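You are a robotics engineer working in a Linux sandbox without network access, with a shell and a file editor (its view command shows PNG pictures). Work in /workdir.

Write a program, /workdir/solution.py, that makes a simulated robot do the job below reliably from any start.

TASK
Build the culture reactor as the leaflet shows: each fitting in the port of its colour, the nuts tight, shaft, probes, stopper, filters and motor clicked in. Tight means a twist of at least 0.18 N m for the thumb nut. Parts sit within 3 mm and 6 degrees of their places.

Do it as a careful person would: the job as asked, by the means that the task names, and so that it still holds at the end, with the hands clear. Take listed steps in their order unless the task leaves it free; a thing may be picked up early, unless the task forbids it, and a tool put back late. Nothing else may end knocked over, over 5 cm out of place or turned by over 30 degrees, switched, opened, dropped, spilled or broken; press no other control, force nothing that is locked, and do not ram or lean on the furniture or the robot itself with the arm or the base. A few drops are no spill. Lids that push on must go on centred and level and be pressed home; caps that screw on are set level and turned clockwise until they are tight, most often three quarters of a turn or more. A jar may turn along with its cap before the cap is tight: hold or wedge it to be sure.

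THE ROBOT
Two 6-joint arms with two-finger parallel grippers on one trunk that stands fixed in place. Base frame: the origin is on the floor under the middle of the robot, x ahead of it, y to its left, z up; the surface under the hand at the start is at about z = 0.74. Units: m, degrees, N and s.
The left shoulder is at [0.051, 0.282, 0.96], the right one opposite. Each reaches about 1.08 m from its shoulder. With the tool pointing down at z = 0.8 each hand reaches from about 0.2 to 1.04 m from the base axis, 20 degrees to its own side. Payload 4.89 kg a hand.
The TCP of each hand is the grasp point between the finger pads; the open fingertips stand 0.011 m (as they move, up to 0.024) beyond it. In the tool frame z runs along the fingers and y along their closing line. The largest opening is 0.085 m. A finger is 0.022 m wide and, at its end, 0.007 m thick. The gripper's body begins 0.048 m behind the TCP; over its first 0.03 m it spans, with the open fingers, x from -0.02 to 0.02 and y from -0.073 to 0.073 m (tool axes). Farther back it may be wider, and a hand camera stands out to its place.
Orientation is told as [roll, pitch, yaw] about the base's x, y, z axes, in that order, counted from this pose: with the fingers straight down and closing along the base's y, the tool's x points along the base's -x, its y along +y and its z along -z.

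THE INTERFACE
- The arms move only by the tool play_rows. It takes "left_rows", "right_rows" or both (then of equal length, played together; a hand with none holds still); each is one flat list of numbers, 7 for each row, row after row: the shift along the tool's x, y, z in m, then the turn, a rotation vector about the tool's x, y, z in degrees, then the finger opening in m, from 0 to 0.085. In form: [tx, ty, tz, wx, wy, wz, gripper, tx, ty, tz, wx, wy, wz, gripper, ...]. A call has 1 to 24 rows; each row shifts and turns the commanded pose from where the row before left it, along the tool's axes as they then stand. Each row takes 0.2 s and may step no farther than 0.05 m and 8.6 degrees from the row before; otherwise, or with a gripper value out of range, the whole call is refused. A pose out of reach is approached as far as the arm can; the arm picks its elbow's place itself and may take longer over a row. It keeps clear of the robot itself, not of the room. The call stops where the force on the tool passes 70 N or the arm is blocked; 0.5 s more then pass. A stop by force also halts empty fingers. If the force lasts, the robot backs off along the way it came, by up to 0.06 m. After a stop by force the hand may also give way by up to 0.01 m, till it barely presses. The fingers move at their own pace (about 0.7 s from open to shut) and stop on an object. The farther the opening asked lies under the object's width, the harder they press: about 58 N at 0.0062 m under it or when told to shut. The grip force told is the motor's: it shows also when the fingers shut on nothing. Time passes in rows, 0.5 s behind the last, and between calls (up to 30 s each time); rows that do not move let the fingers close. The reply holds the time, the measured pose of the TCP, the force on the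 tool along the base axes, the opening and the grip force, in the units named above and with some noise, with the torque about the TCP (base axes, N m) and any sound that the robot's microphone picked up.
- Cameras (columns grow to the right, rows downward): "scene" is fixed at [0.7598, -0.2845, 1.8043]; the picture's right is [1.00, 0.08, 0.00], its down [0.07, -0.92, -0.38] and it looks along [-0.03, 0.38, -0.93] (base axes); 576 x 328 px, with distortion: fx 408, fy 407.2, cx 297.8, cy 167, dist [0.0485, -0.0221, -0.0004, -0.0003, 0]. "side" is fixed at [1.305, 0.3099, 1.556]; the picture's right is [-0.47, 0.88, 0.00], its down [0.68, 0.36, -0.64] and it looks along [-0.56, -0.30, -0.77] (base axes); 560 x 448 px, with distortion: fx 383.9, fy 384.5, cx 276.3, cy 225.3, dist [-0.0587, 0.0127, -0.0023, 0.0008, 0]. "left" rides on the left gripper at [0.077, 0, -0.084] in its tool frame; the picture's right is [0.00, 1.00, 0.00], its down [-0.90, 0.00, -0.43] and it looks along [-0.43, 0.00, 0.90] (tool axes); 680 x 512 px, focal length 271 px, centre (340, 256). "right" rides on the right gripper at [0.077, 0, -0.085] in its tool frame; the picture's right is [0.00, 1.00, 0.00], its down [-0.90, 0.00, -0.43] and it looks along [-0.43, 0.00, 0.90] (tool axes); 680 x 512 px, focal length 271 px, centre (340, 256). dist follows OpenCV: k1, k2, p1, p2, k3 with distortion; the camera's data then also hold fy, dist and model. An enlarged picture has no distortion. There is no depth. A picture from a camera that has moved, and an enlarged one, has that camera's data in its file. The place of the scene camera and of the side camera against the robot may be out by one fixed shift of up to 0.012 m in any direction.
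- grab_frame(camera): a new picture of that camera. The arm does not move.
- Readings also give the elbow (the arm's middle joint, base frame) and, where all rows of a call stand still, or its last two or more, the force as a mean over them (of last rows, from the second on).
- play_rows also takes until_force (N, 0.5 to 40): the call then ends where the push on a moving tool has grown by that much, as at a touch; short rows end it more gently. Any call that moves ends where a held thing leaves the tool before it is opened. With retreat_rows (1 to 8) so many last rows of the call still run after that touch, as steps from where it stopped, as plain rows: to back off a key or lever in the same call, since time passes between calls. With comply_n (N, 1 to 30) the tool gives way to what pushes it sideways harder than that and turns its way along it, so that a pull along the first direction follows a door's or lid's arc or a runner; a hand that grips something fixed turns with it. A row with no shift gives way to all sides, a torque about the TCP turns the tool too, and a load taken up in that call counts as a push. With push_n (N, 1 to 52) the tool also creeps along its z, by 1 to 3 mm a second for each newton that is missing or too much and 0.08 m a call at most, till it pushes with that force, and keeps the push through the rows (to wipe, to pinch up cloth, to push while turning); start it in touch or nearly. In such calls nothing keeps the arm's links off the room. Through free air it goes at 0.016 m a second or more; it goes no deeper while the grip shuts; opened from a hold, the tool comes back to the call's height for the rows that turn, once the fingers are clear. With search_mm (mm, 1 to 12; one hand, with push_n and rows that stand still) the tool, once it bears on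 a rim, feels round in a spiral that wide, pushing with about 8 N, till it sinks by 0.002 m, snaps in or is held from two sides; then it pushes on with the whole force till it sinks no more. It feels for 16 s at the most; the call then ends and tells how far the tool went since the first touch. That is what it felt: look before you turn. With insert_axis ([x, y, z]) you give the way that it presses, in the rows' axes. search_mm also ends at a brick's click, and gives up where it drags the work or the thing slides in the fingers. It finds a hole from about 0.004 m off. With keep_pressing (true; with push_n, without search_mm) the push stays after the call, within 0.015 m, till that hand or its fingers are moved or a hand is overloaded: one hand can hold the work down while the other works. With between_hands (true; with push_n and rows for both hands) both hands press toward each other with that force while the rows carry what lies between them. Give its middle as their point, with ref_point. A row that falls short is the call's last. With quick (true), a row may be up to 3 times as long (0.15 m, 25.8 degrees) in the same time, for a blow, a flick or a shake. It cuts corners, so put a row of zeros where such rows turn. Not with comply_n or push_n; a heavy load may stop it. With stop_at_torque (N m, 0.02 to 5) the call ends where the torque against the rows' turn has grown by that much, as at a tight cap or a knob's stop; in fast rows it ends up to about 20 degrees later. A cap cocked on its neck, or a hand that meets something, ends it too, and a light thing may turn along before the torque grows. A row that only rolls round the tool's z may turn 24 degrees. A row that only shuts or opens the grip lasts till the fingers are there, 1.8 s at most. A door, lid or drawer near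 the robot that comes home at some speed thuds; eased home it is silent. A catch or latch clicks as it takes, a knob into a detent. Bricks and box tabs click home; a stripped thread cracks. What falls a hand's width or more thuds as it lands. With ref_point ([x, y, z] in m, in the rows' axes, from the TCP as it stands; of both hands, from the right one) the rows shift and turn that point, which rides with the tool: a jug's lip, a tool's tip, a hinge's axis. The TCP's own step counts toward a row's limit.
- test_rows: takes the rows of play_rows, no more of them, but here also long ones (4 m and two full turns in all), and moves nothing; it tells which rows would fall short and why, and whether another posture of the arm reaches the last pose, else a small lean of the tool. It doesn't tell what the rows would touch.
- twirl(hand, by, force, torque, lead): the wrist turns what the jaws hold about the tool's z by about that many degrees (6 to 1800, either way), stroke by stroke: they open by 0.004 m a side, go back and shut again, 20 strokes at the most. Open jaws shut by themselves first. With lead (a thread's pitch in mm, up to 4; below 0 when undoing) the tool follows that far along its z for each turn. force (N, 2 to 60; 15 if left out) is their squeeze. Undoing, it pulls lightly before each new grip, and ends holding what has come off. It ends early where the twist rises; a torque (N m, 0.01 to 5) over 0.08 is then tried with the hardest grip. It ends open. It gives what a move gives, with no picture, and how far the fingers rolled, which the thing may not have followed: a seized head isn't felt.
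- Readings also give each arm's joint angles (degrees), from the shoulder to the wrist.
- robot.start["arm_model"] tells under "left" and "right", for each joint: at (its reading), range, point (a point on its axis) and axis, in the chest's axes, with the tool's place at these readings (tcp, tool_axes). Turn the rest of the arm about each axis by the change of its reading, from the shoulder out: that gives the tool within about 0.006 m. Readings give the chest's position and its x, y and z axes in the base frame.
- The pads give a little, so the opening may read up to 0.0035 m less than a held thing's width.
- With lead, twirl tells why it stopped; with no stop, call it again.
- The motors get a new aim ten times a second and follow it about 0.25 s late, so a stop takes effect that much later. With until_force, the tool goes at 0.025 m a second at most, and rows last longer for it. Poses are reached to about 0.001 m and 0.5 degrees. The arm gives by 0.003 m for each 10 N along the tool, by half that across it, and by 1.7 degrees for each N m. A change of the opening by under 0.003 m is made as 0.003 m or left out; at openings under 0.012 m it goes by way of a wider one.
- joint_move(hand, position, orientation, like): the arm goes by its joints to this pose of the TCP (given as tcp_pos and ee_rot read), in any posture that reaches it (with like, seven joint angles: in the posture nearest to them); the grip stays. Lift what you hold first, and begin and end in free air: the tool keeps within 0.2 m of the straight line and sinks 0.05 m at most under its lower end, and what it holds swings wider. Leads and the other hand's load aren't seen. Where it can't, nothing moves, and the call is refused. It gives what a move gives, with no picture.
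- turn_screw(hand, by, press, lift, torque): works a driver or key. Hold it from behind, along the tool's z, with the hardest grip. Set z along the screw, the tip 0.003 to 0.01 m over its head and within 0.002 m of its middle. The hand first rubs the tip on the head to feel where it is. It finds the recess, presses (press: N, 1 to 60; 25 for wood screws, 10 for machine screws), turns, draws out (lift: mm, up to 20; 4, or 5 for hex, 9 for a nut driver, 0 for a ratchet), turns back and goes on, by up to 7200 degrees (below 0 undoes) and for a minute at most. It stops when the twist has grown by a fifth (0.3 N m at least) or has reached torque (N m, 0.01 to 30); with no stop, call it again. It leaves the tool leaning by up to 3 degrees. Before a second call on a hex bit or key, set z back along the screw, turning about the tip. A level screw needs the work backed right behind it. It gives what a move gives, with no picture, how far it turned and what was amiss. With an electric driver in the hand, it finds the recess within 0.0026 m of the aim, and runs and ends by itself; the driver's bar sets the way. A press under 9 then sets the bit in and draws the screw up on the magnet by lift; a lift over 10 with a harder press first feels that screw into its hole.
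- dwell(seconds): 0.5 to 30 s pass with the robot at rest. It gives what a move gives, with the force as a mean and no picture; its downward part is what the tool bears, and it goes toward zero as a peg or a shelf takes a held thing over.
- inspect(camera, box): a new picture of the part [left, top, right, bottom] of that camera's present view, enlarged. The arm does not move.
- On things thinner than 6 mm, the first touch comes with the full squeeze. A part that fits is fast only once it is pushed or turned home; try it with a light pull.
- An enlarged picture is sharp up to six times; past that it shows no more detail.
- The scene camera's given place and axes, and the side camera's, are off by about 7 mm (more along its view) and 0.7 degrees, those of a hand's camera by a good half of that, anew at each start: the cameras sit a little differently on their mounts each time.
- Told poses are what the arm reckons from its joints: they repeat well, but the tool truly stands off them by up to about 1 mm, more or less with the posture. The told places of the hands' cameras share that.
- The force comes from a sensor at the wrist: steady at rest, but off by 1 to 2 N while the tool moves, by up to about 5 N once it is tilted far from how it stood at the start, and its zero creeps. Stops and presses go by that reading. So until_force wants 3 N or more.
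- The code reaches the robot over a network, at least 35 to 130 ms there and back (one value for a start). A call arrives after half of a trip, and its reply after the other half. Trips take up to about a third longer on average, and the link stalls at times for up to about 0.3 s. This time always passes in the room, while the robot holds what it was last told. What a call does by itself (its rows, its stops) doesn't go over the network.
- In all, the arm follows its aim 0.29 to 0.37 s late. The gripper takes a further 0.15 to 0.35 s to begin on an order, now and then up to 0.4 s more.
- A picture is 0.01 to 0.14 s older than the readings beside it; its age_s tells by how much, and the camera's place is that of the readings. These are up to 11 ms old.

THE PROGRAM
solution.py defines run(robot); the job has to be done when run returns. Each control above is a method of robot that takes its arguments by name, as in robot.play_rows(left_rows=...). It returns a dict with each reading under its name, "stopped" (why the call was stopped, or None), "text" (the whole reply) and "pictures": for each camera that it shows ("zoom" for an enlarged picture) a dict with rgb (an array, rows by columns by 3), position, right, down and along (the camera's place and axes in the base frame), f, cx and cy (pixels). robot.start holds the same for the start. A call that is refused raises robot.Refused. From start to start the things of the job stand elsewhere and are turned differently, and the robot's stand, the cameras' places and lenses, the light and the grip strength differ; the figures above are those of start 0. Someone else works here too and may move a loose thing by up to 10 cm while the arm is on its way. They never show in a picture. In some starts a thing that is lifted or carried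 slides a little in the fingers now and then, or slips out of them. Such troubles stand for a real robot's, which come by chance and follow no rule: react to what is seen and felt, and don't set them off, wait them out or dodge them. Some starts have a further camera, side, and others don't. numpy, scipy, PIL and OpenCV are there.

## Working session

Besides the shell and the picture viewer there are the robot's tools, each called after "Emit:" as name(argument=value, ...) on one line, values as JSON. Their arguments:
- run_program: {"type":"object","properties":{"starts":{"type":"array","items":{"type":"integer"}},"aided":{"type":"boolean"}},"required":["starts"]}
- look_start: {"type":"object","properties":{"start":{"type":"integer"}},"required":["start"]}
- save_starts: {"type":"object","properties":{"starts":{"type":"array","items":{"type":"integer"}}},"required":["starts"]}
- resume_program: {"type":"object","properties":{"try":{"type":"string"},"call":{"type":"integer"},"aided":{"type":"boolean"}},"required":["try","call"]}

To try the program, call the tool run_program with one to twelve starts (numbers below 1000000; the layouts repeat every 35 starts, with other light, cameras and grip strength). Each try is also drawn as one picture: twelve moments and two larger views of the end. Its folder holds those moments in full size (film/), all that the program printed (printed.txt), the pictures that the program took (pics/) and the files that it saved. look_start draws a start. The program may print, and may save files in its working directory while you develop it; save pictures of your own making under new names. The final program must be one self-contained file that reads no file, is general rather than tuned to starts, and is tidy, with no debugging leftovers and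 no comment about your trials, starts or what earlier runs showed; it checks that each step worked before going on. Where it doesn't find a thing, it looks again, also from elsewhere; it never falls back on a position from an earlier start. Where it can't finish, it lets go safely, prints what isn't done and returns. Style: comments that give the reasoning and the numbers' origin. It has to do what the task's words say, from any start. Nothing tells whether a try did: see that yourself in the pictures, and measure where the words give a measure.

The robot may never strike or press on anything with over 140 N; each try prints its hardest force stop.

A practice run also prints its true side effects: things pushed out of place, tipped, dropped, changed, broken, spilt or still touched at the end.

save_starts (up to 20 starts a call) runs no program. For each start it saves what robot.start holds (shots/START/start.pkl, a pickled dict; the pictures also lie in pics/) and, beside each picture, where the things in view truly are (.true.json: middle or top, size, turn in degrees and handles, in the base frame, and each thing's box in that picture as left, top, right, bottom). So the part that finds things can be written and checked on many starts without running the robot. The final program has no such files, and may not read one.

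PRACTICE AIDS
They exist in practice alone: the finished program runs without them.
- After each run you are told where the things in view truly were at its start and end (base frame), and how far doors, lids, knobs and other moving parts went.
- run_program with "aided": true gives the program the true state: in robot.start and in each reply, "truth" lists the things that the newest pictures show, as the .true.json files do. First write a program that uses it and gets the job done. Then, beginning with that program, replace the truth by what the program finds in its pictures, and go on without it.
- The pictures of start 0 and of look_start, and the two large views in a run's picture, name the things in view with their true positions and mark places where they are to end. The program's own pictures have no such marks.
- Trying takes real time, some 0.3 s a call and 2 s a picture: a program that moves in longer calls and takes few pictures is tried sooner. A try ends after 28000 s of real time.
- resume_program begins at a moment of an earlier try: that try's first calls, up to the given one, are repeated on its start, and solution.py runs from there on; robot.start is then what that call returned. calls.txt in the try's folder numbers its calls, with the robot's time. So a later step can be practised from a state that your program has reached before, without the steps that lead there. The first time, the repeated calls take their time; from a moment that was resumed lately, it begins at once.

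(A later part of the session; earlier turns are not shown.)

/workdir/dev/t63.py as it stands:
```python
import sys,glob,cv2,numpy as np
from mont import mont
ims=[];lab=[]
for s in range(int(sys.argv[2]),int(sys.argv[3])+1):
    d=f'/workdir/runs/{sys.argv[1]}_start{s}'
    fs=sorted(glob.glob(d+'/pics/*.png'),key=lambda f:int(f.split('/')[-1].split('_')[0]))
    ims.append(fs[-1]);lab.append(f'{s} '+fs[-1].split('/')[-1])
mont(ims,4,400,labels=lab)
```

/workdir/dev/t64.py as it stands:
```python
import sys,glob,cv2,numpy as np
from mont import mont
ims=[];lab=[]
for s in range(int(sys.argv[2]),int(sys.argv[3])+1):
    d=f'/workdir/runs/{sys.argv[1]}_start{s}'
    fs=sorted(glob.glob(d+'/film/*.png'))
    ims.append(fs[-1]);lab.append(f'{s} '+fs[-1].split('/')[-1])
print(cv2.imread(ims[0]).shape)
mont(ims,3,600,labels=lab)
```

```bash
cd /workdir/dev; ./py t63.py 047 224 235; cp ../tmp/a.png ../tmp/b.png; ./py t64.py 047 224 235; cat rp.py; cat p4_arm.py
```

```text
(400, 640, 3)
"""replays the recorded pictures of a try through the program: rp.py RUN [last stage]"""
import os, sys, glob, json
import devrun
from p7_job import *
from fake import Fake
run_name = sys.argv[1]; d = '/workdir/runs/%s/pics/' % run_name
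pics = sorted(glob.glob(d + '*_zoom.png'), key=lambda f: int(os.path.basename(f).split('_')[0]))
class Out(BaseException): pass
def picture(s, box):
    if not pics: raise Out
    f = pics.pop(0); j = json.load(open(f[:-3] + 'json')); j['rgb'] = cv2.imread(f)[:, :, ::-1].copy()
    told = pose(j['position'], np.array([j['right'], j['down'], j['along']]).T); at = told @ inverse(CAMERA)
    at[:3, :3] = Rotation.from_matrix(at[:3, :3]).as_matrix()
    far = np.linalg.norm((at - s.at)[:3, 3])
    log('  pic', os.path.basename(f)[:-9], 'DIVERGED %.0f' % (far / MM) if far > .008 else '')
    if far < .008:
        s.at = at
        if s.held: s.held.T = s.at @ s.hold
    return View(j, s)
H = Hand; H.picture = picture; H.clicked = lambda s: s.heard == 'x'
pick, press, steer, tighten = H.pick, H.press, H.steer, H.tighten
def pk(s, t, g, v): F.width = t.kind.width; return pick(s, t, g, v)
def pr(s, t): press(s, t); s.heard = 'x'
H.pick, H.press = pk, pr; H.steer = lambda s, T, **k: steer(s, T, **k) or k.get('until_force') == 5
H.tighten = lambda s, n: (setattr(F, 'width', .026), tighten(s, n))
F = Fake(int(run_name.split('start')[1]) % 35)
os.makedirs('/workdir/tmp/rp_' + run_name, exist_ok=True); os.chdir('/workdir/tmp/rp_' + run_name)
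try: devrun.main(F, 550, last=int(sys.argv[2]) if sys.argv[2:] else 99)
except Out: pass
from p3_vision import *


# ---------------------------------------------------------------- one arm

class Trouble(Exception):
    """A step went wrong; it can be tried again after a new look."""


OPEN = 0.085
CAMERA = pose((0.077, 0, -0.084), np.array([[0, -0.903, -0.43], [1, 0, 0], [0, -0.43, 0.903]]))  # in the tool
PICTURE, FOCAL = np.array([680, 512]), 271
CRUISE = 1.12  # TCP height that passes over everything; the leaflet, the tallest thing, ends at 1.0
SLACK, RELEASE = 9 * MM, 7 * MM  # how much wider than a part the fingers are when they come and when they leave
LIFT = 0.04  # how high over the bench a part is carried
TIGHT, ROOMY = 3 * MM, 15 * MM  # room to keep when going straight up or down, and when travelling


def viewpoint(point, yaw, lean, off, distance):
    """The hand's pose from which the camera sees the point at that distance, `off` degrees from the tool's z
    toward the fingers."""
    axes = hand_axes(yaw, lean)
    ray = axes @ turn((0, 1, 0), -off) @ UP
    return pose(point - distance * ray - axes @ CAMERA[:3, 3], axes)


class Arm:
    def __init__(self, robot, side, world):
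        self.robot, self.side, self.world = robot, side, world
        self.sign = 1 if side == 'left' else -1
        self.linkage = Linkage((0.06, 0.42 * self.sign, 0.96))  # the first joint, from robot.start["arm_model"]
        self.home = pose((0.32, 0.55 * self.sign, 1.15), hand_axes(0))  # out of the other arm's way
        self.camera_fix, self.calibrated = np.eye(4), False  # how the camera sits off its told place
        self.held, self.hold = None, None  # the part in the fingers and its pose in the tool's frame
        self.shunned = []  # poses in which the hand failed, and which it does not try again
        self.heard, self.sag = '', np.zeros(6)
        self.read(robot.start)
        self.aim, self.grip = self.at, min(self.opening, OPEN)  # what the arm was last told

    def read(self, reply):
        axes = Rotation.from_euler('xyz', reply[self.side + '_ee_rot'], degrees=True).as_matrix() @ FINGERS_DOWN
        self.at = pose(reply[self.side + '_tcp_pos'], axes)
        self.force, self.torque = (np.array(reply[f'{self.side}_wrist_{what}']) for what in ('force', 'torque'))
        self.opening = reply[self.side + '_opening']
        self.heard += ' '.join(text for text in reply.get('text', '').split('\n') if 'heard' in text)
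        if self.held:
            self.held.T = self.at @ self.hold
        return reply

    # ---- moving

    def play(self, path=(), grip=None, still=0, step=0.04, degrees=8.2, **options):
        """Runs through the poses in rows of at most that step and turn. Gives the reason of an early stop."""
        self.grip = self.grip if grip is None else float(np.clip(grip, 0, OPEN))
        fine = [T for A, B in zip([self.aim, *path], path) for T in line(A, B, step / 4, degrees / 4)]
        rows, stopped = [], None
        for T, following in itertools.zip_longest(fine, fine[1:]):
            farther = np.full(6, np.inf) if following is None else motion(self.aim, following)
            if np.linalg.norm(farther[:3]) > step or np.linalg.norm(farther[3:]) > degrees:
                rows.append([*motion(self.aim, T), self.grip])
                self.aim = T
        rows += [[0] * 6 + [self.grip]] * still
        for k in range(0, len(rows), 24):
            flat = [round(float(value), 7) for row in rows[k:k + 24] for value in row]
            stopped = self.read(self.robot.play_rows(**{self.side + '_rows': flat}, **options))['stopped']
            if stopped:
                break
        if stopped: log('    stop', mm(self.at[:3, 3]), 'aim', dm(self.at, self.aim)[0], self.force, self.torque, stopped[:90])  # dev
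        if stopped or 'push_n' in options:
            self.aim = self.at
        if self.held and (self.opening < self.held.kind.narrowest - 4 * MM or 'left the tool' in (stopped or '')):
            thing, self.held = self.held, None
            self.play(grip=thing.kind.width + SLACK, still=1)  # shut fingers might still cage it, and drop it from on high
            thing.T, thing.kind, thing.lost = standing(*thing.middle[:2]), KINDS[thing.name], True
            raise Trouble(f'the {thing.name} slipped out of the fingers')
        return stopped

    def move(self, path=(), **options):
        stopped = self.play(path, **options)
        if stopped:
            raise Trouble(stopped)

    def steer(self, T, **options):
        """Goes straight to a pose near by, allowing for how far the arm stands off its aim. Part of that is
        the joints' play, which comes out differently each time, so it is averaged over the last moves."""
        log('    off', *dm(self.aim, self.at))  # dev
        self.check_arrival(self.aim)
        self.sag = (self.sag + motion(self.at, self.aim)) / 2
        stopped = self.play([T @ pose(self.sag[:3], turn(self.sag[3:], np.linalg.norm(self.sag[3:])))], still=1, **options)
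        if not stopped or 'blocked' in stopped:
            self.check_arrival(T)
        return stopped

    def check_arrival(self, T):
        """The wrist's sensor does not feel what the arm's links touch, but the hand then falls short."""
        if np.linalg.norm((self.at - T)[:3, 3]) > 8 * MM:
            self.shunned.append(T)
            self.rise(0.05)
            raise Trouble('something holds the arm up')

    def room(self, path, opening, ignore=()):
        """For each pose, how far the hand, its load and the wrist stay from everything else."""
        ignore = [*ignore, self.held]
        elbow, fore, first, second = self.linkage.chain(self.linkage.joints(path)[0])[0]
        # The links as rows of balls. The wrist's are tubes 80 mm across whose caps stand out a little beyond the
        # joints; the forearm ends 67 mm beyond its joint.
        tubes = [(fore, elbow, 0.073, (0, 0.1, 0.2, 0.3, 0.45, 0.6)), (fore, first, 0.053, (-0.2, 0.3, 0.65)),
                 (first, second, 0.052, (-0.15, 0.3, 0.7, 1.15)), (second, path[:, :3, 3], 0.052, (-0.08, 0.1))]
        balls, radii = zip(*[(a + k * (b - a), radius) for a, b, radius, shares in tubes for k in shares])
        room = (self.world.clearance(np.stack(balls, 1), ignore, 0.093) - radii).min(1)
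        return np.minimum(room, self.world.room(hand_shape(round(opening / MM)), path, ignore))

    def laden_room(self, path, opening):
        if not self.held:
            return self.room(path, opening)
        return np.minimum(self.room(path, self.opening), self.world.room(self.held.shape, path @ self.hold, [self.held]))

    def climb(self, T, z):
        """The poses from T up to that height, drawing back toward the shoulder only as far as the reach demands.
        The last two joints hardly move in this, so they may be a little past their planned ends."""
        back = unit((self.linkage.foot - T[:3, 3]) * (1, 1, 0))
        path = np.tile(T, (max(math.ceil((z - T[2, 3]) / 0.01), 0) + 1, 1, 1))
        path[:, 2, 3] += 0.01 * np.arange(len(path))
        for k in range(1, len(path)):
            reached = self.linkage.joints(path[k:], 4)[1]
            if reached.all():
                break
            if not reached[0]:
                steps = np.tile(path[k], (14, 1, 1))
                steps[:, :3, 3] += np.outer(np.arange(1, 15) * 2 * MM, back)
                reached = self.linkage.joints(steps, 4)[1]
                if not reached.any():
                    return path[:k]
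                path[k:, :2, 3] = steps[reached.argmax(), :2, 3]
        return path

    def open_above(self, T, opening, ignore=(), least=TIGHT):
        """Whether the hand can come down to the pose from above."""
        path = self.climb(T, CRUISE)
        return all(self.room(part, opening, ignore).min() > least for part in (path[1:6], path[6:14], path[14::2]) if len(part))

    def lowered(self, up, across, down):
        """The same way, but with the held part as near the bench as leaves room, so that it cannot fall far.
        To a high place it climbs 0.2 m before the end at the latest, which is well off the base."""
        path = np.concatenate([down[:1], up[-1:], across])
        load = path @ self.hold
        spare = (load[:, 2, :3] @ self.held.shape.skin.T).min(1) + load[:, 2, 3] - TABLE - LIFT
        high_end, path, spare = spare[0] > 0.02, path[1:], spare[1:]
        if high_end:
            spare *= np.linalg.norm((path - path[-1])[:, :2, 3], axis=1) > 0.2
        drops, free = np.zeros(len(path)), spare > 0
        for drop in np.arange(0.02, spare.max() + 0.02, 0.02):
            if free.any():
                poses = raised(path[free], -np.minimum(drop, spare[free]))
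                free[free] = self.linkage.joints(poses)[1] & (self.laden_room(poses, self.grip) > ROOMY)
                drops[free] = np.minimum(drop, spare[free])
                free &= spare > drop
        if high_end:
            drops = np.minimum.accumulate(drops)  # once up, it stays up
        path = raised(path, -minimum_filter1d(drops, 3))  # each pose then lies in its neighbours' free columns too
        up, down = (way[:max((way[:, 2, 3] <= end[2, 3]).sum(), 1)] for way, end in ((up, path[0]), (down, path[-1])))
        return up, np.concatenate([path[1:], down[-1:]]), down

    def go(self, T, grip=None):
        """Goes up, across and down to the pose, as low as leaves room. Empty fingers change their opening
        on the way across. Where there is only a narrow way, it goes slowly and stops at a touch."""
        grip = self.grip if grip is None or self.held else grip
        top = max(self.aim[2, 3], T[2, 3])
        for narrow, z in itertools.product((False, True), (0, *np.arange(top, max(top, CRUISE) + 0.15, 0.04))):
            up, down = self.climb(self.aim, z), self.climb(T, z)
            across = self.linkage.sweep(up[-1], down[-1])
            openings = np.linspace(grip, self.grip, 1 + math.ceil(abs(grip - self.grip) / 0.025))
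            if any(self.laden_room(across[::-2], opening).min() < (2 * TIGHT if narrow else ROOMY) for opening in openings):
                continue
            rooms = self.laden_room(up[::2], self.grip), self.laden_room(down[::2], grip)
            if all(room.min() > min(TIGHT / 2, room[0] - 1 * MM) - 2 * MM * narrow for room in rooms):
                if narrow: log('  NARROW')  # dev
                care = {'until_force': 10} if narrow else {}
                if self.held and max(len(up), len(down)) > 2:
                    up, across, down = self.lowered(up, across, down)
                self.move(up[1:], step=0.03, **care)
                self.move(across, grip=grip, step=0.025 if self.held else 0.04, **care)  # what slips is not flung far
                self.move(down[-2::-1], step=0.03, **care)
                self.sag = np.zeros(6)
                return
        raise Trouble('there is no clear way for the hand')

    def rise(self, by):
        """Rises out of a touch, and forgets what the touch may have left between the arm's aim and its place."""
        self.move(self.climb(self.aim, self.aim[2, 3] + by)[1:], step=0.02, still=1)
        log('    risen', *dm(self.aim, self.at))  # dev
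        self.aim = self.at

    def park(self):
        if np.abs(self.aim - self.home).max() > 0.01:
            self.go(self.home)

    # ---- looking

    def picture(self, box):
        reply = self.robot.inspect(camera=self.side, box=[int(round(edge)) for edge in box])
        return View(reply['pictures']['zoom'], self)

    def look(self, point, radius):
        """An enlarged picture that holds a ball of that radius round the point. It is taken once the arm is at
        rest, since a picture is older than the readings that tell the camera's place."""
        self.move(still=1)
        seen = apply(inverse(self.at @ CAMERA @ self.camera_fix), point)
        slant = np.linalg.norm(seen) / seen[2]  # things look stretched toward the picture's border
        half = PICTURE / 2 * np.clip(radius * FOCAL * slant / seen[2] / (PICTURE[1] / 2), 1 / 6, 1)
        middle = np.clip(seen[:2] / seen[2] * FOCAL + PICTURE / 2, half, PICTURE - half)
        return self.picture([*(middle - half), *(middle + half)])

    def sees(self, path, point, ignore):
        """From which of the poses the camera has a free line to the point."""
        eyes = (path @ CAMERA)[:, :3, 3]
        sight = point + unit(eyes - point)[:, None] * np.arange(0.012, 0.15, 0.006)[:, None]
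        return self.world.clearance(sight, [*ignore, self.held], 0.01).min(1) > 3 * MM

    def peer(self, thing, point, radius, distance, yaw=None, slant=10):
        """Goes to where the camera sees the point from about that distance, yaw and slant, and takes a picture."""
        yaw = bearing(-self.aim[:3, 0]) if yaw is None else yaw
        choices = np.array(list(itertools.product(range(0, 360, 15), (-20, 0, 20, 35), (0, 10, 25), (1, 1.4, 2))))
        poses = np.array([viewpoint(point, y, lean, off, distance * far) for y, lean, off, far in choices])
        y, lean, off, far = choices.T
        cost = np.abs(wrap(y - yaw)) / 6 + np.abs(lean) + np.abs(lean + off - slant) + 50 * far
        cost += 100 * ~self.sees(poses, point, [thing])
        order = [k for k in np.argsort(cost) if self.linkage.joints(poses[k])[1][0]]
        for k in order[:200]:
            if self.laden_room(poses[k:k + 1], OPEN)[0] > ROOMY and self.open_above(poses[k], OPEN):
                self.go(poses[k], grip=OPEN)  # open fingers hide the least
                return self.look(point, radius)
        raise Trouble(f'the camera cannot be brought to the {thing.name}')
```

View /workdir/tmp/b.png

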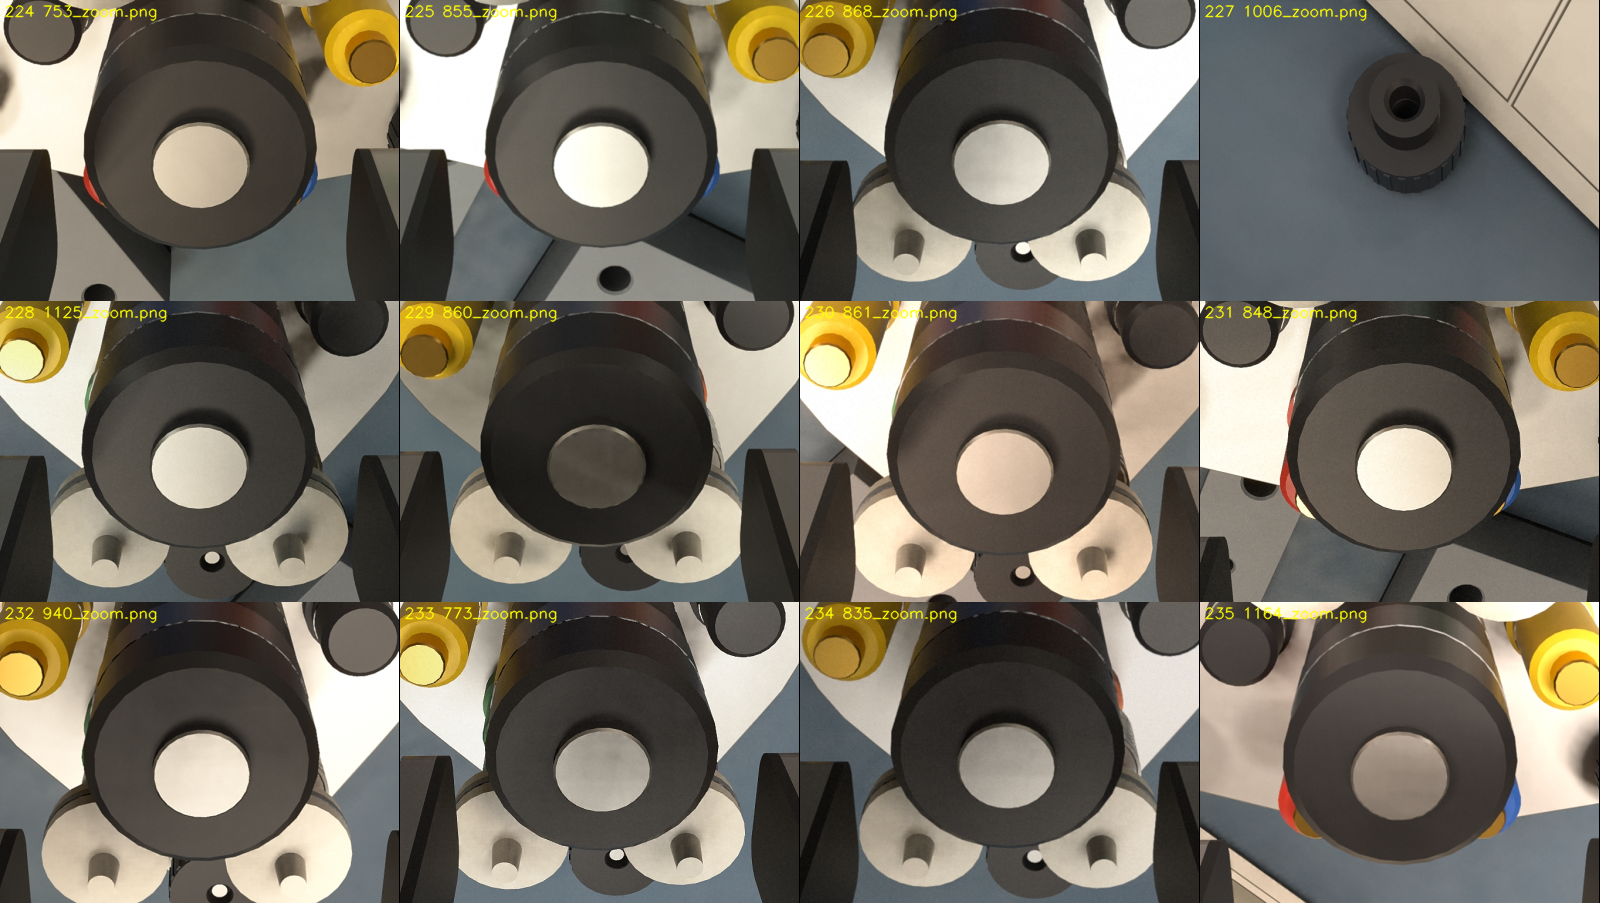

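View /workdir/tmp/a.png

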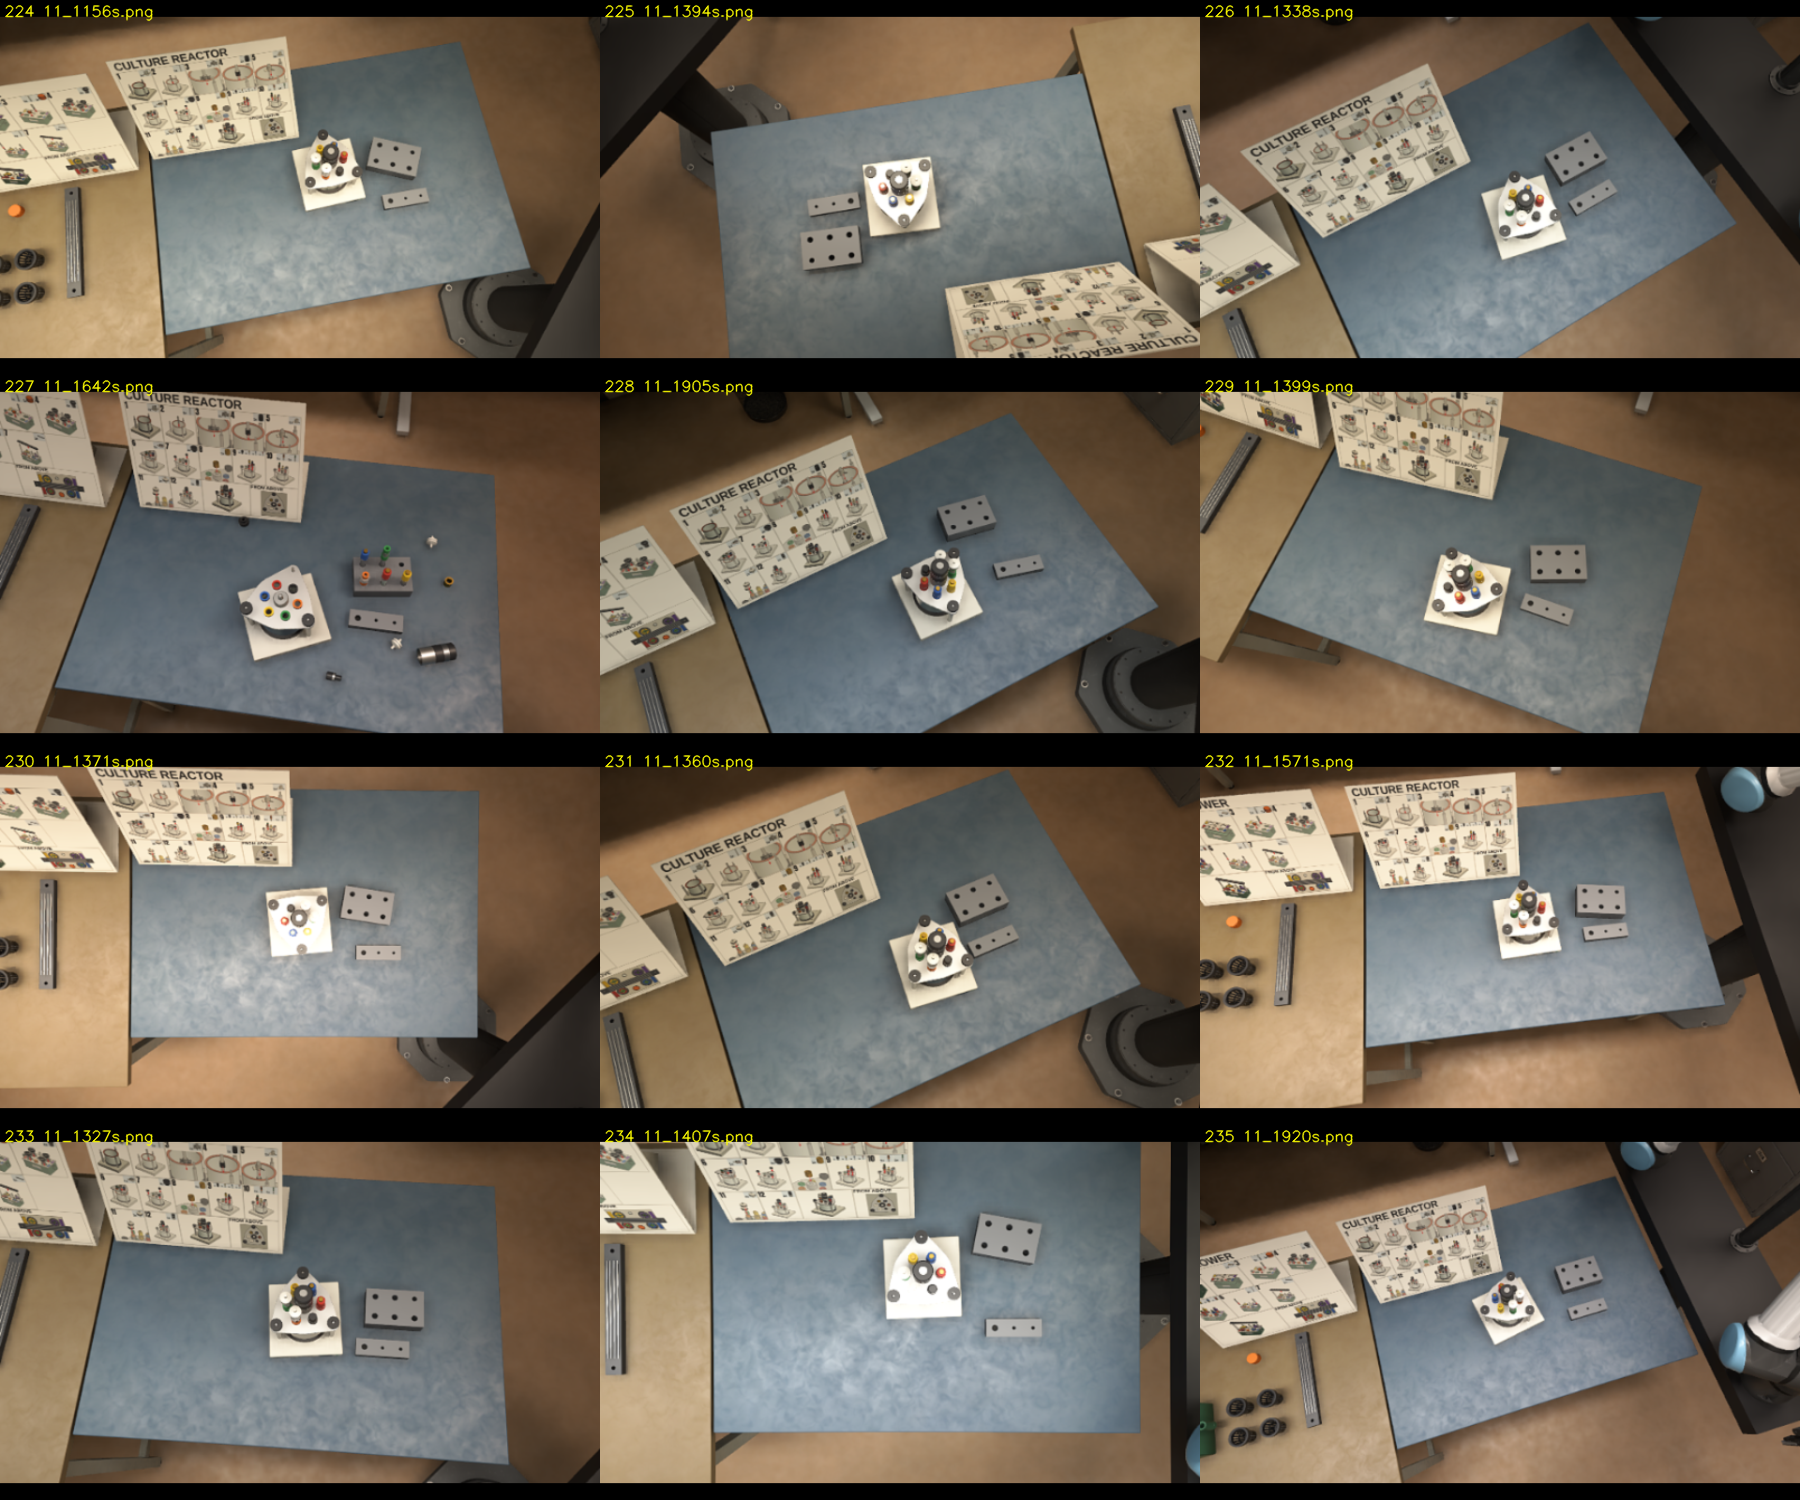

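```bash
cd /workdir/dev; cp /workdir/solution.py /workdir/tmp/cand_046.py; mkdir -p bak2; cp p*.py head.txt bak2/; cat devrun.py; cat p1_kin.py | sed -n 95,179p; (./py rp.py 047_start227 > /workdir/tmp/rp227.out 2>&1 &) ; ./py rp.py 047_start234 > /workdir/tmp/rp234.out 2>&1; tail -5 /workdir/tmp/rp234.out
```

```text
"""dev wrapper: log to file, overlays, checkpoints"""
import faulthandler, os, pickle, sys, time, traceback, glob, resource
import p1_kin
from p7_job import *
from dv import overlay, pack
cv2.setNumThreads(1); np.set_printoptions(precision=2, suppress=True)
class Counted:
    truth = []; p = 0
    def dropped(s, f, k):
        """dev only: lets a carried part fall, to test the recovery"""
        h = next(h for h in s.job.hands if h.side + '_rows' in k); key = h.side + '_rows'
        if not h.held: s.left = None; return
        if s.left is None: s.left = s.rng.uniform(.08, .4) if s.rng.random() < s.p and h.held not in s.fell else 9
        if 'until_force' in k or 'push_n' in k: return
        rows = np.reshape(k[key], (-1, 7)).copy()
        for i, r in enumerate(rows):
            s.left -= np.linalg.norm(r[:3])
            if s.left < 0:
                rows = rows[:i + 3]; rows[i:, 6] = min(h.held.kind.width + .012, .085); s.fell.append(h.held); s.left = None
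                f(**{key: rows.ravel().tolist()}); s.n += 1; r = dict(f(**{key: [0, 0, 0, 0, 0, 0, 0] * 3})); r['stopped'] = 'INDUCED: the held thing left the tool'
                return r
    def __init__(s, robot, n=0): s.r, s.n, s.start, s.Refused, s.t = robot, n, robot.start, robot.Refused, robot.start.get('t', 0)
    def __getattr__(s, name):
        f = getattr(s.r, name)
        def call(**k):
            s.n += 1; r = s.dropped(f, k) if name == 'play_rows' and s.p else None; r = r or f(**k); s.t = r.get('t', s.t); s.truth = r.get('truth') or s.truth
            h = [l for l in r.get('text', '').split('\n') if 'heard' in l]
            if h: p1_kin.log('    ', *h)
            return r
        return call
def fresh(job):
    for h in job.hands: h.shunned = []; h.worked = []; h.misses = 0
    for t in job.world.things:
        if t.name in KINDS: t.kind = KINDS[t.name]; t.shape = t.kind.shape
        if t.name == 'base': t.shape = base_shape()
        if t.name == 'rack': t.shape = rack_shape()
    job.__dict__.setdefault('done', {})
def nut_test(job, R):
    h = job.builder
    for nut in job.world.named('thumb nut'):
        grasp = pose((0, 0, 7 * MM + tip_length(nut.kind.width)), FINGERS_DOWN)
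        frames = spins(nut.T, ALL_ROUND); frames = frames[np.abs(h.linkage.joints(frames @ grasp)[0][:, 5]) < 2.3]
        T = h.stance(frames, grasp, .034, .03, nut) @ grasp
        h.go(raised(T, .025), grip=.034); h.steer(raised(T, .012)); h.steer(T); h.move(grip=0, still=3); out = []; A = h.at
        for k in range(14):
            h.play([h.aim @ pose(rotation=turn(UP, 1))], still=2); out.append('%.1f:%.2f' % (motion(A, h.at)[5], -h.torque[2]))
            if -h.torque[2] > .3: break
        p1_kin.log('NUT', *out); h.move(grip=.034, still=2); h.rise(.04)
def main(robot, limit=4000, resume=None, last=99, after=None, hooks={}, drops=0, seed=0, lost=None):
    faulthandler.dump_traceback_later(limit, exit=True)
    tag = os.path.basename(os.getcwd()); d = '/workdir/log/%s' % tag; os.makedirs(d, exist_ok=True); f = open(d + '/log.txt', 'w'); R = Counted(robot); count = [0]
    def write(*a):
        out = []
        for x in a:
            if isinstance(x, tuple) and len(x) == 2 and isinstance(x[1], View):
                count[0] += 1; out.append('#%d' % count[0])
                c = [t for t in R.truth if t['name'].endswith(x[0].name)]
                if c and x is a[-1]:
                    part = job.world.one(x[0].name); mid = apply(x[0].T, part.shape.ball[0])
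                    t = min(c, key=lambda t: np.linalg.norm(t['centre'] - mid)); out.append('true-seen %s tilt %s' % (mm(t['centre'] - mid), t['tilt']))
                im = overlay(x[1], [x[0]], [t for t in job.world.things if t.name != x[0].name]); cv2.imwrite('%s/%03d.jpg' % (d, count[0]), im, [1, 85])
                pickle.dump((a[0], x[0].name, x[0].T, pack(x[1]), state(), R.truth), open('%s/v%03d.pkl' % (d, count[0]), 'wb'))
            elif isinstance(x, list) and x and isinstance(x[0], View):
                pickle.dump(([pack(v) for v in x], state()), open('%s/sv%d.pkl' % (d, job.surveys), 'wb'))
            else: out.append(str(x))
        print('%d/%.0fs' % (R.n, R.t), *out, file=f, flush=True)
    def state(): return [(t.name, t.T, t.lost, t.carrier and job.world.things.index(t.carrier)) for t in job.world.things]
    def attach(r):
        job.robot = r
        for h in job.hands: h.robot = r
    p1_kin.LOG[:] = [write]; first = 0
    if resume:
        job, first, R.n = pickle.load(open('/workdir/log/%s.pkl' % resume, 'rb')); fresh(job); attach(R)
    if resume and lost:
        for h in job.hands: h.read(robot.start); h.aim, h.grip = h.at, min(h.opening, OPEN)
        for t in job.world.named(lost):
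            if t not in job.fitted: t.lost, t.carrier, t.T = True, None, np.eye(4)
    if not resume: job = Job(R)
    import random; R.job, R.p, R.rng, R.fell, R.left = job, drops, random.Random(tag + str(seed)), [], None
    try:
        for k, stage in list(enumerate(job.stages()))[first:last + 1]:
            write('== stage', k, getattr(stage, 'args', [''])[0], 'cpu %.0f' % time.process_time())
            try: stage()
            except Trouble as e:
                write('FAILED', e)
                if not drops or k < 6: raise
                for h in job.hands:
                    if h.held: job.put_down(h)
                for t in job.world.things:
                    if t.lost: t.lost, t.carrier, t.T = False, job.world.things[0], np.eye(4); job.fitted.append(t)
            if k in hooks: hooks[k](job, R)
            attach(None); pickle.dump((job, k + 1, R.n), open('%s/%d.pkl' % (d, k + 1), 'wb')); attach(R)
        if after: after(job, R)
        if last == 99: job.stand_back(); write('DONE')
    except Exception: write(traceback.format_exc()[-900:])
    write('end cpu %.0f mem %d' % (time.process_time(), resource.getrusage(0).ru_maxrss / 1024))
    return path


FINGERS_DOWN = np.diag([-1.0, 1.0, -1.0])  # the tool's axes at roll = pitch = yaw = 0


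def hand_axes(yaw, lean=0.0, roll=0.0):
    """Tool axes with the camera looking toward `yaw`. A positive lean swings the fingers the same way, which
    brings the camera underneath; a roll makes one finger lower than the other."""
    return turn(UP, yaw) @ turn((1, 0, 0), roll) @ turn((0, 1, 0), -lean) @ FINGERS_DOWN


def tip_length(opening):
    """How far the fingertips stand beyond the TCP. The fingers swing on 57.5 mm links, which gives the
    11 mm (open) to 24 mm of the robot's description."""
    return math.sqrt(0.0575 ** 2 - (opening / 2 - 0.0057) ** 2) - 0.033


# ---------------------------------------------------------------- arm geometry

class Linkage:
    """Closed-form kinematics of one arm with the elbow up; lengths as in robot.start["arm_model"]."""
    UPPER, FORE, SIDE, WRIST, TOOL = 0.425, 0.392, 0.134, 0.1, 0.242
    # Turn, shoulder, elbow, wrist pitch, wrist tilt and roll. The elbow stays 14 degrees from straight and the
    # wrist 30 from lined up, where the arm follows badly; the roll ends 3 degrees short of the allowed 170.
    LOW = np.radians([-165, -90, 14, -60, -60, -167])
    HIGH = np.radians([165, 108, 155, 268, 60, 167])

    def __init__(self, foot):
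        self.foot = np.asarray(foot, float)
        self.side = -self.SIDE * np.sign(foot[1])  # the wrist sits toward the robot's middle

    def joints(self, path, checked=6):
        """Joint angles for the poses, and whether each pose is within the reach of so many joints."""
        path = path.reshape(-1, 4, 4)
        W = path[:, :3, 3] - self.TOOL * path[:, :3, 2] - self.foot
        out = np.sqrt(np.maximum(W[:, 0] ** 2 + W[:, 1] ** 2 - self.SIDE ** 2, 1e-6))
        q = np.empty((len(path), 6))
        q[:, 0] = np.arctan2(W[:, 1], W[:, 0]) - np.arctan2(self.side, out)
        M = Rotation.from_euler('z', -q[:, :1]).as_matrix() @ path[:, :3, :3] @ FINGERS_DOWN
        pitch = np.arctan2(M[:, 0, 2], M[:, 2, 2])
        x, z = out - self.WRIST * np.cos(pitch), W[:, 2] + self.WRIST * np.sin(pitch)
        bend = (x * x + z * z - self.UPPER ** 2 - self.FORE ** 2) / (2 * self.UPPER * self.FORE)
        q[:, 2] = np.arccos(np.clip(bend, -1, 1))
        q[:, 1] = np.arctan2(x, z) - np.arctan2(self.FORE * np.sin(q[:, 2]), self.UPPER + self.FORE * np.cos(q[:, 2]))
        q[:, 3] = q[:, 1] + q[:, 2] - pitch
        q[:, 4] = -np.arcsin(np.clip(M[:, 1, 2], -1, 1))
        q[:, 5] = np.arctan2(M[:, 1, 0], M[:, 1, 1])
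        return q, ((q >= self.LOW) & (q <= self.HIGH))[:, :checked].all(1) & (out > 0.2)

    def reaches(self, path):
        q, ok = self.joints(path)
        return bool(ok.all()) and (len(q) < 2 or np.abs(np.diff(q[:, 5])).max() < math.pi)

    def chain(self, q):
        """Elbow, forearm's end, two wrist points and tool pose for rows of joint angles."""
        def in_plane(a):
            return np.stack([np.sin(a), 0 * a, np.cos(a)], 1)
        pitch = q[:, 1] + q[:, 2] - q[:, 3]
        elbow = self.UPPER * in_plane(q[:, 1])
        fore = elbow + self.FORE * in_plane(q[:, 1] + q[:, 2])
        first = fore + [0, self.side, 0]
        second = first + self.WRIST * in_plane(pitch + math.pi / 2)
        swing = Rotation.from_euler('z', q[:, :1])
        points = [swing.apply(p) + self.foot for p in (elbow, fore, first, second)]
        path = np.tile(np.eye(4), (len(q), 1, 1))
        wrist = Rotation.from_euler('YXZ', np.stack([pitch, q[:, 4], q[:, 5]], 1))
        path[:, :3, :3] = (swing * wrist).as_matrix() @ FINGERS_DOWN
        path[:, :3, 3] = points[3] + self.TOOL * path[:, :3, 2]
        return points, path

    def sweep(self, A, B):
        """The poses from A (left out) to B with all joints moving evenly, so that none passes its limit."""
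        (a, b), _ = self.joints(np.stack([A, B]))
        n = max(1, math.ceil(np.abs((b - a) * [3, 3, 3, 1.5, 1.5, 1]).max() / math.radians(4)))
        path = self.chain(a + (b - a) * np.arange(1, n + 1)[:, None] / n)[1]
        path[-1] = B
        return path


LOG = []  # dev
def log(*a):  # dev
    for f in LOG: f(*a)  # dev
def mm(v): return np.round(np.asarray(v) * 1e3, 1).tolist()  # dev
def dm(A, B): m = motion(A, B); return mm(A[:3, :3] @ m[:3]), np.round(A[:3, :3] @ m[3:], 1).tolist()  # dev
```

```bash
cd /workdir/dev; grep -n "== stage\|TROUBLE\|DIVERG" /workdir/log/rp_047_start234/log.txt | head -40; tail -40 /workdir/log/rp_047_start234/log.txt | cut -c1-200; echo; grep -n "== stage\|TROUBLE\|DIVERG" /workdir/log/rp_047_start227/log.txt | head -20; cat t58.py
```

```text
1:0/0s == stage 0  cpu 0
41:32/0s == stage 1 stirrer shaft cpu 56
80:76/0s   pic 106 DIVERGED 42
82:76/0s == stage 2 steel impeller cpu 60
126:109/0s == stage 3 spacer sleeve cpu 71
150:128/0s == stage 4 plastic impeller cpu 72
193:163/0s == stage 5 head plate cpu 80
236:203/0s == stage 6 thumb nut cpu 97
265:233/0s == stage 7 thumb nut cpu 99
294:262/0s == stage 8 thumb nut cpu 100
343:306/0s == stage 9 drive coupling cpu 106
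344:308/0s   pic 508 DIVERGED 14
367:323/0s == stage 10 blanking stopper cpu 108
368:325/0s   pic 531 DIVERGED 25
399:357/0s   pic 566 DIVERGED 31
401:357/0s == stage 11 temperature probe cpu 110
434:388/0s   pic 591 DIVERGED 48
436:388/0s == stage 12 oxygen probe cpu 112
469:418/0s   pic 616 DIVERGED 47
471:418/0s == stage 13 acidity probe cpu 114
504:448/0s   pic 641 DIVERGED 40
506:448/0s == stage 14 vent condenser cpu 117
529:468/0s == stage 15 air pipe cpu 119
552:486/0s == stage 16 filter cpu 121
584:517/0s   pic 726 DIVERGED 35
586:517/0s == stage 17 filter cpu 123
637:565/0s   pic 781 DIVERGED 36
639:565/0s == stage 18 motor cpu 136
640:567/0s   pic 784 DIVERGED 9
650:577/0s   pic 797 DIVERGED 13
652:580/0s   pic 801 DIVERGED 12
694:619/0s   pic 835 DIVERGED 50
582/0s     off [0.0, -0.0, 0.0] [0.0, 0.0, 0.0]
583/0s   down -2.5 ([-0.0, -0.0, -2.5], [0.0, 0.0, 0.0]) [0. 0. 0.] False 
585/0s     risen [-0.0, -0.0, 0.0] [0.0, 0.0, 0.0]
588/0s   pic 810 
588/0s   rests 0.70 0.70 differ 0
588/0s fit motor [359.3, 219.5, 781.4] by [-0.4, -0.5, -0.1] tilt 0.0 agree 0.70 #111
588/0s pick motor lean 0 [0.0, 0.0, 67.9]
591/0s   pic 814 
591/0s fit motor [359.3, 219.4, 781.2] by [-0.0, -0.1, -0.2] tilt 0.0 agree 0.74 #112
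591/0s     off [1.2, 0.4, 0.9] [0.2, -0.0, 0.5]
592/0s     off [-0.0, 0.0, 0.0] [-0.0, -0.0, 0.0]
594/0s grip 38.6 ([-0.3, -0.1, -0.2], [-0.1, 0.0, -0.1]) [0. 0. 0.]
595/0s     risen [-0.0, 0.0, 0.0] [-0.0, -0.0, -0.0]
599/0s   pic 823 
599/0s hold 0.67 ([-0.7, 0.2, -1.8], [1.1, -0.8, 0.6]) slid 0.71 ([-0.8, 0.3, -2.4], [1.1, -0.2, 0.0]) #113
600/0s   pic 825 
600/0s sight head plate ([0.3, -0.1, 0.0], [0.0, 0.0, -0.1]) agree 0.71 of 1045 #114
600/0s     off [0.5, -1.6, 0.9] [0.1, -0.1, 0.0]
601/0s   down 41.0 ([-0.2, 0.8, 40.5], [-0.0, 0.1, -0.0]) [0. 0. 0.] False 
601/0s     off [0.0, 0.0, -0.0] [-0.0, -0.0, -0.0]
602/0s   down 32.0 ([-0.1, 0.4, 31.8], [-0.0, 0.0, -0.0]) [0. 0. 0.] False 
602/0s     off [0.0, 0.0, -0.0] [-0.0, -0.0, -0.0]
603/0s   down -2.5 ([-0.1, 0.2, -2.6], [-0.0, 0.0, -0.0]) [0. 0. 0.] False 
604/0s     pushed [0. 0. 0.]
605/0s   push [0. 0. 0.] 
607/0s     risen [-0.0, -0.0, 8.4] [0.0, 0.0, 0.0]
608/0s     off [-0.0, -0.0, -0.0] [-0.0, 0.0, 0.0]
609/0s     off [-0.0, -0.0, -0.0] [-0.0, 0.0, 0.0]
610/0s   touch ([-0.0, -0.0, -5.0], [-0.0, 0.0, 0.0]) [0. 0. 0.] 
611/0s     pushed [0. 0. 0.]
612/0s   press 20 ([-0.0, -0.0, 1.0], [-0.0, 0.0, 0.0]) [0. 0. 0.] 
613/0s     pushed [0. 0. 0.]
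614/0s   press 35 ([-0.0, -0.0, 11.5], [-0.0, 0.0, 0.0]) [0. 0. 0.] 
615/0s     pushed [0. 0. 0.]
616/0s   press 50 ([-0.0, -0.0, 26.5], [-0.0, 0.0, 0.0]) [0. 0. 0.] 
617/0s     risen [0.0, 0.0, 15.0] [0.0, 0.0, 0.0]
619/0s   pic 835 DIVERGED 50
619/0s confirm motor [-0.4, -0.1, -0.4] agree 0.78 566.4 #115
620/0s DONE
620/0s end cpu 151 mem 408

1:0/0s == stage 0  cpu 0
41:32/0s == stage 1 stirrer shaft cpu 55
49:44/0s   pic 073 DIVERGED 20
50:46/0s   pic 076 DIVERGED 20
51:48/0s   pic 080 DIVERGED 19
52:51/0s   pic 085 DIVERGED 20
53:53/0s   pic 088 DIVERGED 20
62:64/0s   pic 105 DIVERGED 12
63:66/0s   pic 108 DIVERGED 12
64:68/0s   pic 111 DIVERGED 12
65:71/0s   pic 117 DIVERGED 12
66:73/0s   pic 120 DIVERGED 13
98:102/0s   pic 153 DIVERGED 31
100:102/0s == stage 2 steel impeller cpu 64
111:114/0s   pic 172 DIVERGED 540
113:115/0s   pic 176 DIVERGED 590
122:121/0s   pic 179 DIVERGED 531
124:125/0s   pic 182 DIVERGED 365
126:127/0s   pic 185 DIVERGED 282
128:127/0s TROUBLE the steel impeller is not in its seat
import sys, glob, os, json
from p7_job import *
np.set_printoptions(precision=1, suppress=True)
d = '/workdir/runs/%s/pics/' % sys.argv[1]; lo, hi = int(sys.argv[2]), int(sys.argv[3])
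for f in sorted(glob.glob(d + '*_zoom.json'), key=lambda f: int(os.path.basename(f).split('_')[0])):
    n = int(os.path.basename(f).split('_')[0])
    if lo <= n <= hi:
        j = json.load(open(f)); told = pose(j['position'], np.array([j['right'], j['down'], j['along']]).T); at = told @ inverse(CAMERA)
        print(n, at[:3, 3] * 1000, 'z', np.round(at[:3, 2], 3).tolist(), 'yaw %.0f' % bearing(-at[:3, 0]), [k for k in j if k not in ('position','right','down','along','f','cx','cy')] if n == lo else '')
```

```bash
cd /workdir/dev; sed -n 586,668p /workdir/log/rp_047_start234/log.txt | grep -v "    off\|risen" | cut -c1-190; ./py t58.py 047_start234 775 835; sed -n 712,777p /workdir/runs/047_start234/calls.txt | cut -c1-100 | paste - - - 
```

```text
517/0s == stage 17 filter cpu 123
520/0s   pic 730 
520/0s   rests 0.73 0.73 differ 0
520/0s fit filter [840.3, 105.6, 752.3] by [-0.6, 0.3, 0.0] tilt 90.0 agree 0.73 #99
520/0s relocate filter right [715.0, 178.1] lean 90 tilt 90 to 90
523/0s   pic 734 
523/0s fit filter [840.3, 105.7, 752.1] by [0.0, 0.0, -0.2] tilt 90.0 agree 0.69 #100
526/0s grip 25.0 ([-0.4, 0.1, -0.1], [0.0, -0.0, 0.0]) [0. 0. 0.]
529/0s   pic 741 
529/0s hold 0.61 ([-0.3, 0.3, -0.4], [-0.1, -0.1, -0.1]) slid 0.61 ([-0.3, 0.3, -0.5], [-0.1, -0.1, -0.1]) #101
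530/0s   down 12.0 ([-0.5, 0.0, 12.0], [-0.0, -0.0, 0.1]) [0. 0. 0.] False 
531/0s   down 3.0 ([-0.3, 0.0, 3.0], [-0.0, -0.0, 0.1]) [0. 0. 0.] False 
532/0s   down -2.5 ([-0.1, 0.0, -2.5], [-0.0, -0.0, 0.0]) [0. 0. 0.] False 
536/0s   pic 750 
536/0s   rests 0.74 0.75 differ 0
536/0s fit filter [703.9, 189.2, 752.4] by [-1.1, -0.8, 0.0] tilt 90.0 agree 0.74 #102
536/0s pick filter lean 30 [-16.2, 6.9, 32.4]
539/0s   pic 754 
539/0s fit filter [703.8, 189.2, 752.2] by [-0.1, 0.0, -0.1] tilt 90.0 agree 0.61 #103
542/0s grip 25.0 ([-0.1, 0.1, -0.2], [0.0, 0.0, -0.0]) [0. 0. 0.]
546/0s   pic 763 
546/0s hold 0.54 ([-0.1, 0.5, 0.9], [0.2, 0.5, 0.0]) slid 0.54 ([-0.1, 1.1, 0.7], [0.4, 0.5, 0.0]) #104
547/0s   pic 765 
547/0s sight air pipe ([0.2, 0.3, 0.0], [0.0, 0.0, 0.0]) agree 0.73 of 326 #105
548/0s   down 21.0 ([-0.3, 0.6, 20.6], [0.0, 0.1, -0.1]) [0. 0. 0.] False 
549/0s   down 12.0 ([-0.1, 0.3, 11.8], [0.0, 0.0, -0.0]) [0. 0. 0.] False 
550/0s   down -2.5 ([-0.1, 0.1, -2.6], [0.0, 0.0, -0.0]) [0. 0. 0.] False 
556/0s   touch ([-0.0, 0.0, -5.0], [-0.0, 0.0, 0.0]) [0. 0. 0.] 
557/0s     pushed [0. 0. 0.]
558/0s   press 20 ([-0.0, 0.0, 1.0], [-0.0, 0.0, 0.0]) [0. 0. 0.] 
559/0s     pushed [0. 0. 0.]
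560/0s   press 35 ([-0.0, 0.0, 11.5], [-0.0, 0.0, 0.0]) [0. 0. 0.] 
561/0s     pushed [0. 0. 0.]
562/0s   press 50 ([-0.0, 0.0, 26.5], [-0.0, 0.0, 0.0]) [0. 0. 0.] 
565/0s   pic 781 DIVERGED 36
565/0s confirm filter [0.0, -0.1, -0.2] agree 0.60 289.6 #106
565/0s == stage 18 motor cpu 136
567/0s   pic 784 DIVERGED 9
567/0s   rests 0.59 0.59 differ 0
567/0s fit motor [415.1, 200.7, 759.0] by [-1.7, -0.3, 0.0] tilt 90.0 agree 0.59 #107
567/0s relocate motor right [360.0, 220.0] lean 60 tilt 90 to 0
570/0s   pic 789 
570/0s fit motor [415.3, 200.7, 759.4] by [0.2, -0.0, 0.4] tilt 90.0 agree 0.72 #108
573/0s grip 38.6 ([-0.3, -0.2, -0.4], [-0.0, 0.0, 0.0]) [0. 0. 0.]
577/0s   pic 797 DIVERGED 13
577/0s hold 0.24 ([-1.4, -0.9, 0.4], [0.7, 0.2, 0.5]) SLID 0.67 ([2.0, -3.7, 12.4], [0.9, -0.5, 0.0]) #109
580/0s   pic 801 DIVERGED 12
580/0s hold 0.63 ([1.4, 1.0, -0.3], [0.2, 0.3, 0.0]) slid 0.65 ([1.7, 0.2, 0.0], [-0.3, 0.2, 0.2]) #110
581/0s   down 12.0 ([-0.0, -0.0, 12.0], [0.0, 0.0, 0.0]) [0. 0. 0.] False 
582/0s   down 3.0 ([0.0, -0.0, 3.0], [0.0, 0.0, 0.0]) [0. 0. 0.] False 
583/0s   down -2.5 ([-0.0, -0.0, -2.5], [0.0, 0.0, 0.0]) [0. 0. 0.] False 
588/0s   pic 810 
588/0s   rests 0.70 0.70 differ 0
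588/0s fit motor [359.3, 219.5, 781.4] by [-0.4, -0.5, -0.1] tilt 0.0 agree 0.70 #111
588/0s pick motor lean 0 [0.0, 0.0, 67.9]
591/0s   pic 814 
591/0s fit motor [359.3, 219.4, 781.2] by [-0.0, -0.1, -0.2] tilt 0.0 agree 0.74 #112
781 [757.3  -1.2 986.2] z [0.008, -0.001, -1.0] yaw 102 
784 [407.5 241.3 878.9] z [0.001, -0.001, -1.0] yaw 105 
789 [412.1 186.8 810.5] z [0.141, 0.483, -0.865] yaw 74 
797 [358.4 224.4 839.3] z [0.285, -0.809, -0.515] yaw 108 
801 [371.3 222.4 826.8] z [-0.851, -0.147, -0.504] yaw 11 
810 [400.9 230.3 901.4] z [-0.004, 0.001, -1.0] yaw 15 
814 [360.8 219.9 848.6] z [0.0, 0.004, -1.0] yaw 20 
823 [719.7  -4.4 990.5] z [0.002, 0.001, -1.0] yaw 32 
825 [719.7  -4.4 990.5] z [0.002, 0.001, -1.0] yaw 32 
835 [721.   -1.6 976.9] z [-0.003, -0.02, -1.0] yaw 32 
712 1294.2 s play_rows	713 1296.0 s play_rows	714 1297.8 s play_rows
715 1299.0 s play_rows	716 1300.4 s play_rows	717 1302.8 s play_rows
718 1303.8 s play_rows	719 1306.2 s play_rows	720 1307.2 s play_rows
721 1308.8 s play_rows	722 1310.4 s play_rows	723 1311.4 s play_rows
724 1311.5 s inspect	725 1319.5 s play_rows	726 1320.5 s play_rows
727 1320.6 s inspect	728 1327.4 s play_rows	729 1328.8 s play_rows
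730 1329.8 s play_rows	731 1329.9 s inspect	732 1332.2 s play_rows
733 1333.6 s play_rows	734 1336.1 s play_rows	735 1337.7 s play_rows
736 1341.4 s play_rows	737 1342.4 s play_rows	738 1343.4 s play_rows
739 1343.5 s inspect	740 1346.2 s play_rows	741 1349.7 s play_rows
742 1350.6 s play_rows	743 1350.7 s inspect	744 1353.3 s play_rows
745 1354.6 s play_rows	746 1355.8 s play_rows	747 1357.2 s play_rows
748 1359.0 s play_rows	749 1360.7 s play_rows	750 1363.3 s play_rows
751 1364.2 s play_rows	752 1364.3 s inspect	753 1366.9 s play_rows
754 1368.2 s play_rows	755 1369.2 s play_rows	756 1369.3 s inspect
757 1371.6 s play_rows	758 1373.0 s play_rows	759 1374.8 s play_rows
760 1376.4 s play_rows	761 1382.2 s play_rows	762 1383.1 s play_rows
763 1384.3 s play_rows	764 1385.3 s play_rows	765 1385.4 s inspect
766 1387.4 s play_rows	767 1387.5 s inspect	768 1389.3 s play_rows
769 1390.7 s play_rows	770 1393.0 s play_rows	771 1395.4 s play_rows
772 1396.3 s play_rows	773 1398.6 s play_rows	774 1400.2 s play_rows
775 1401.2 s play_rows	776 1401.3 s inspect	777 1406.7 s play_rows
```

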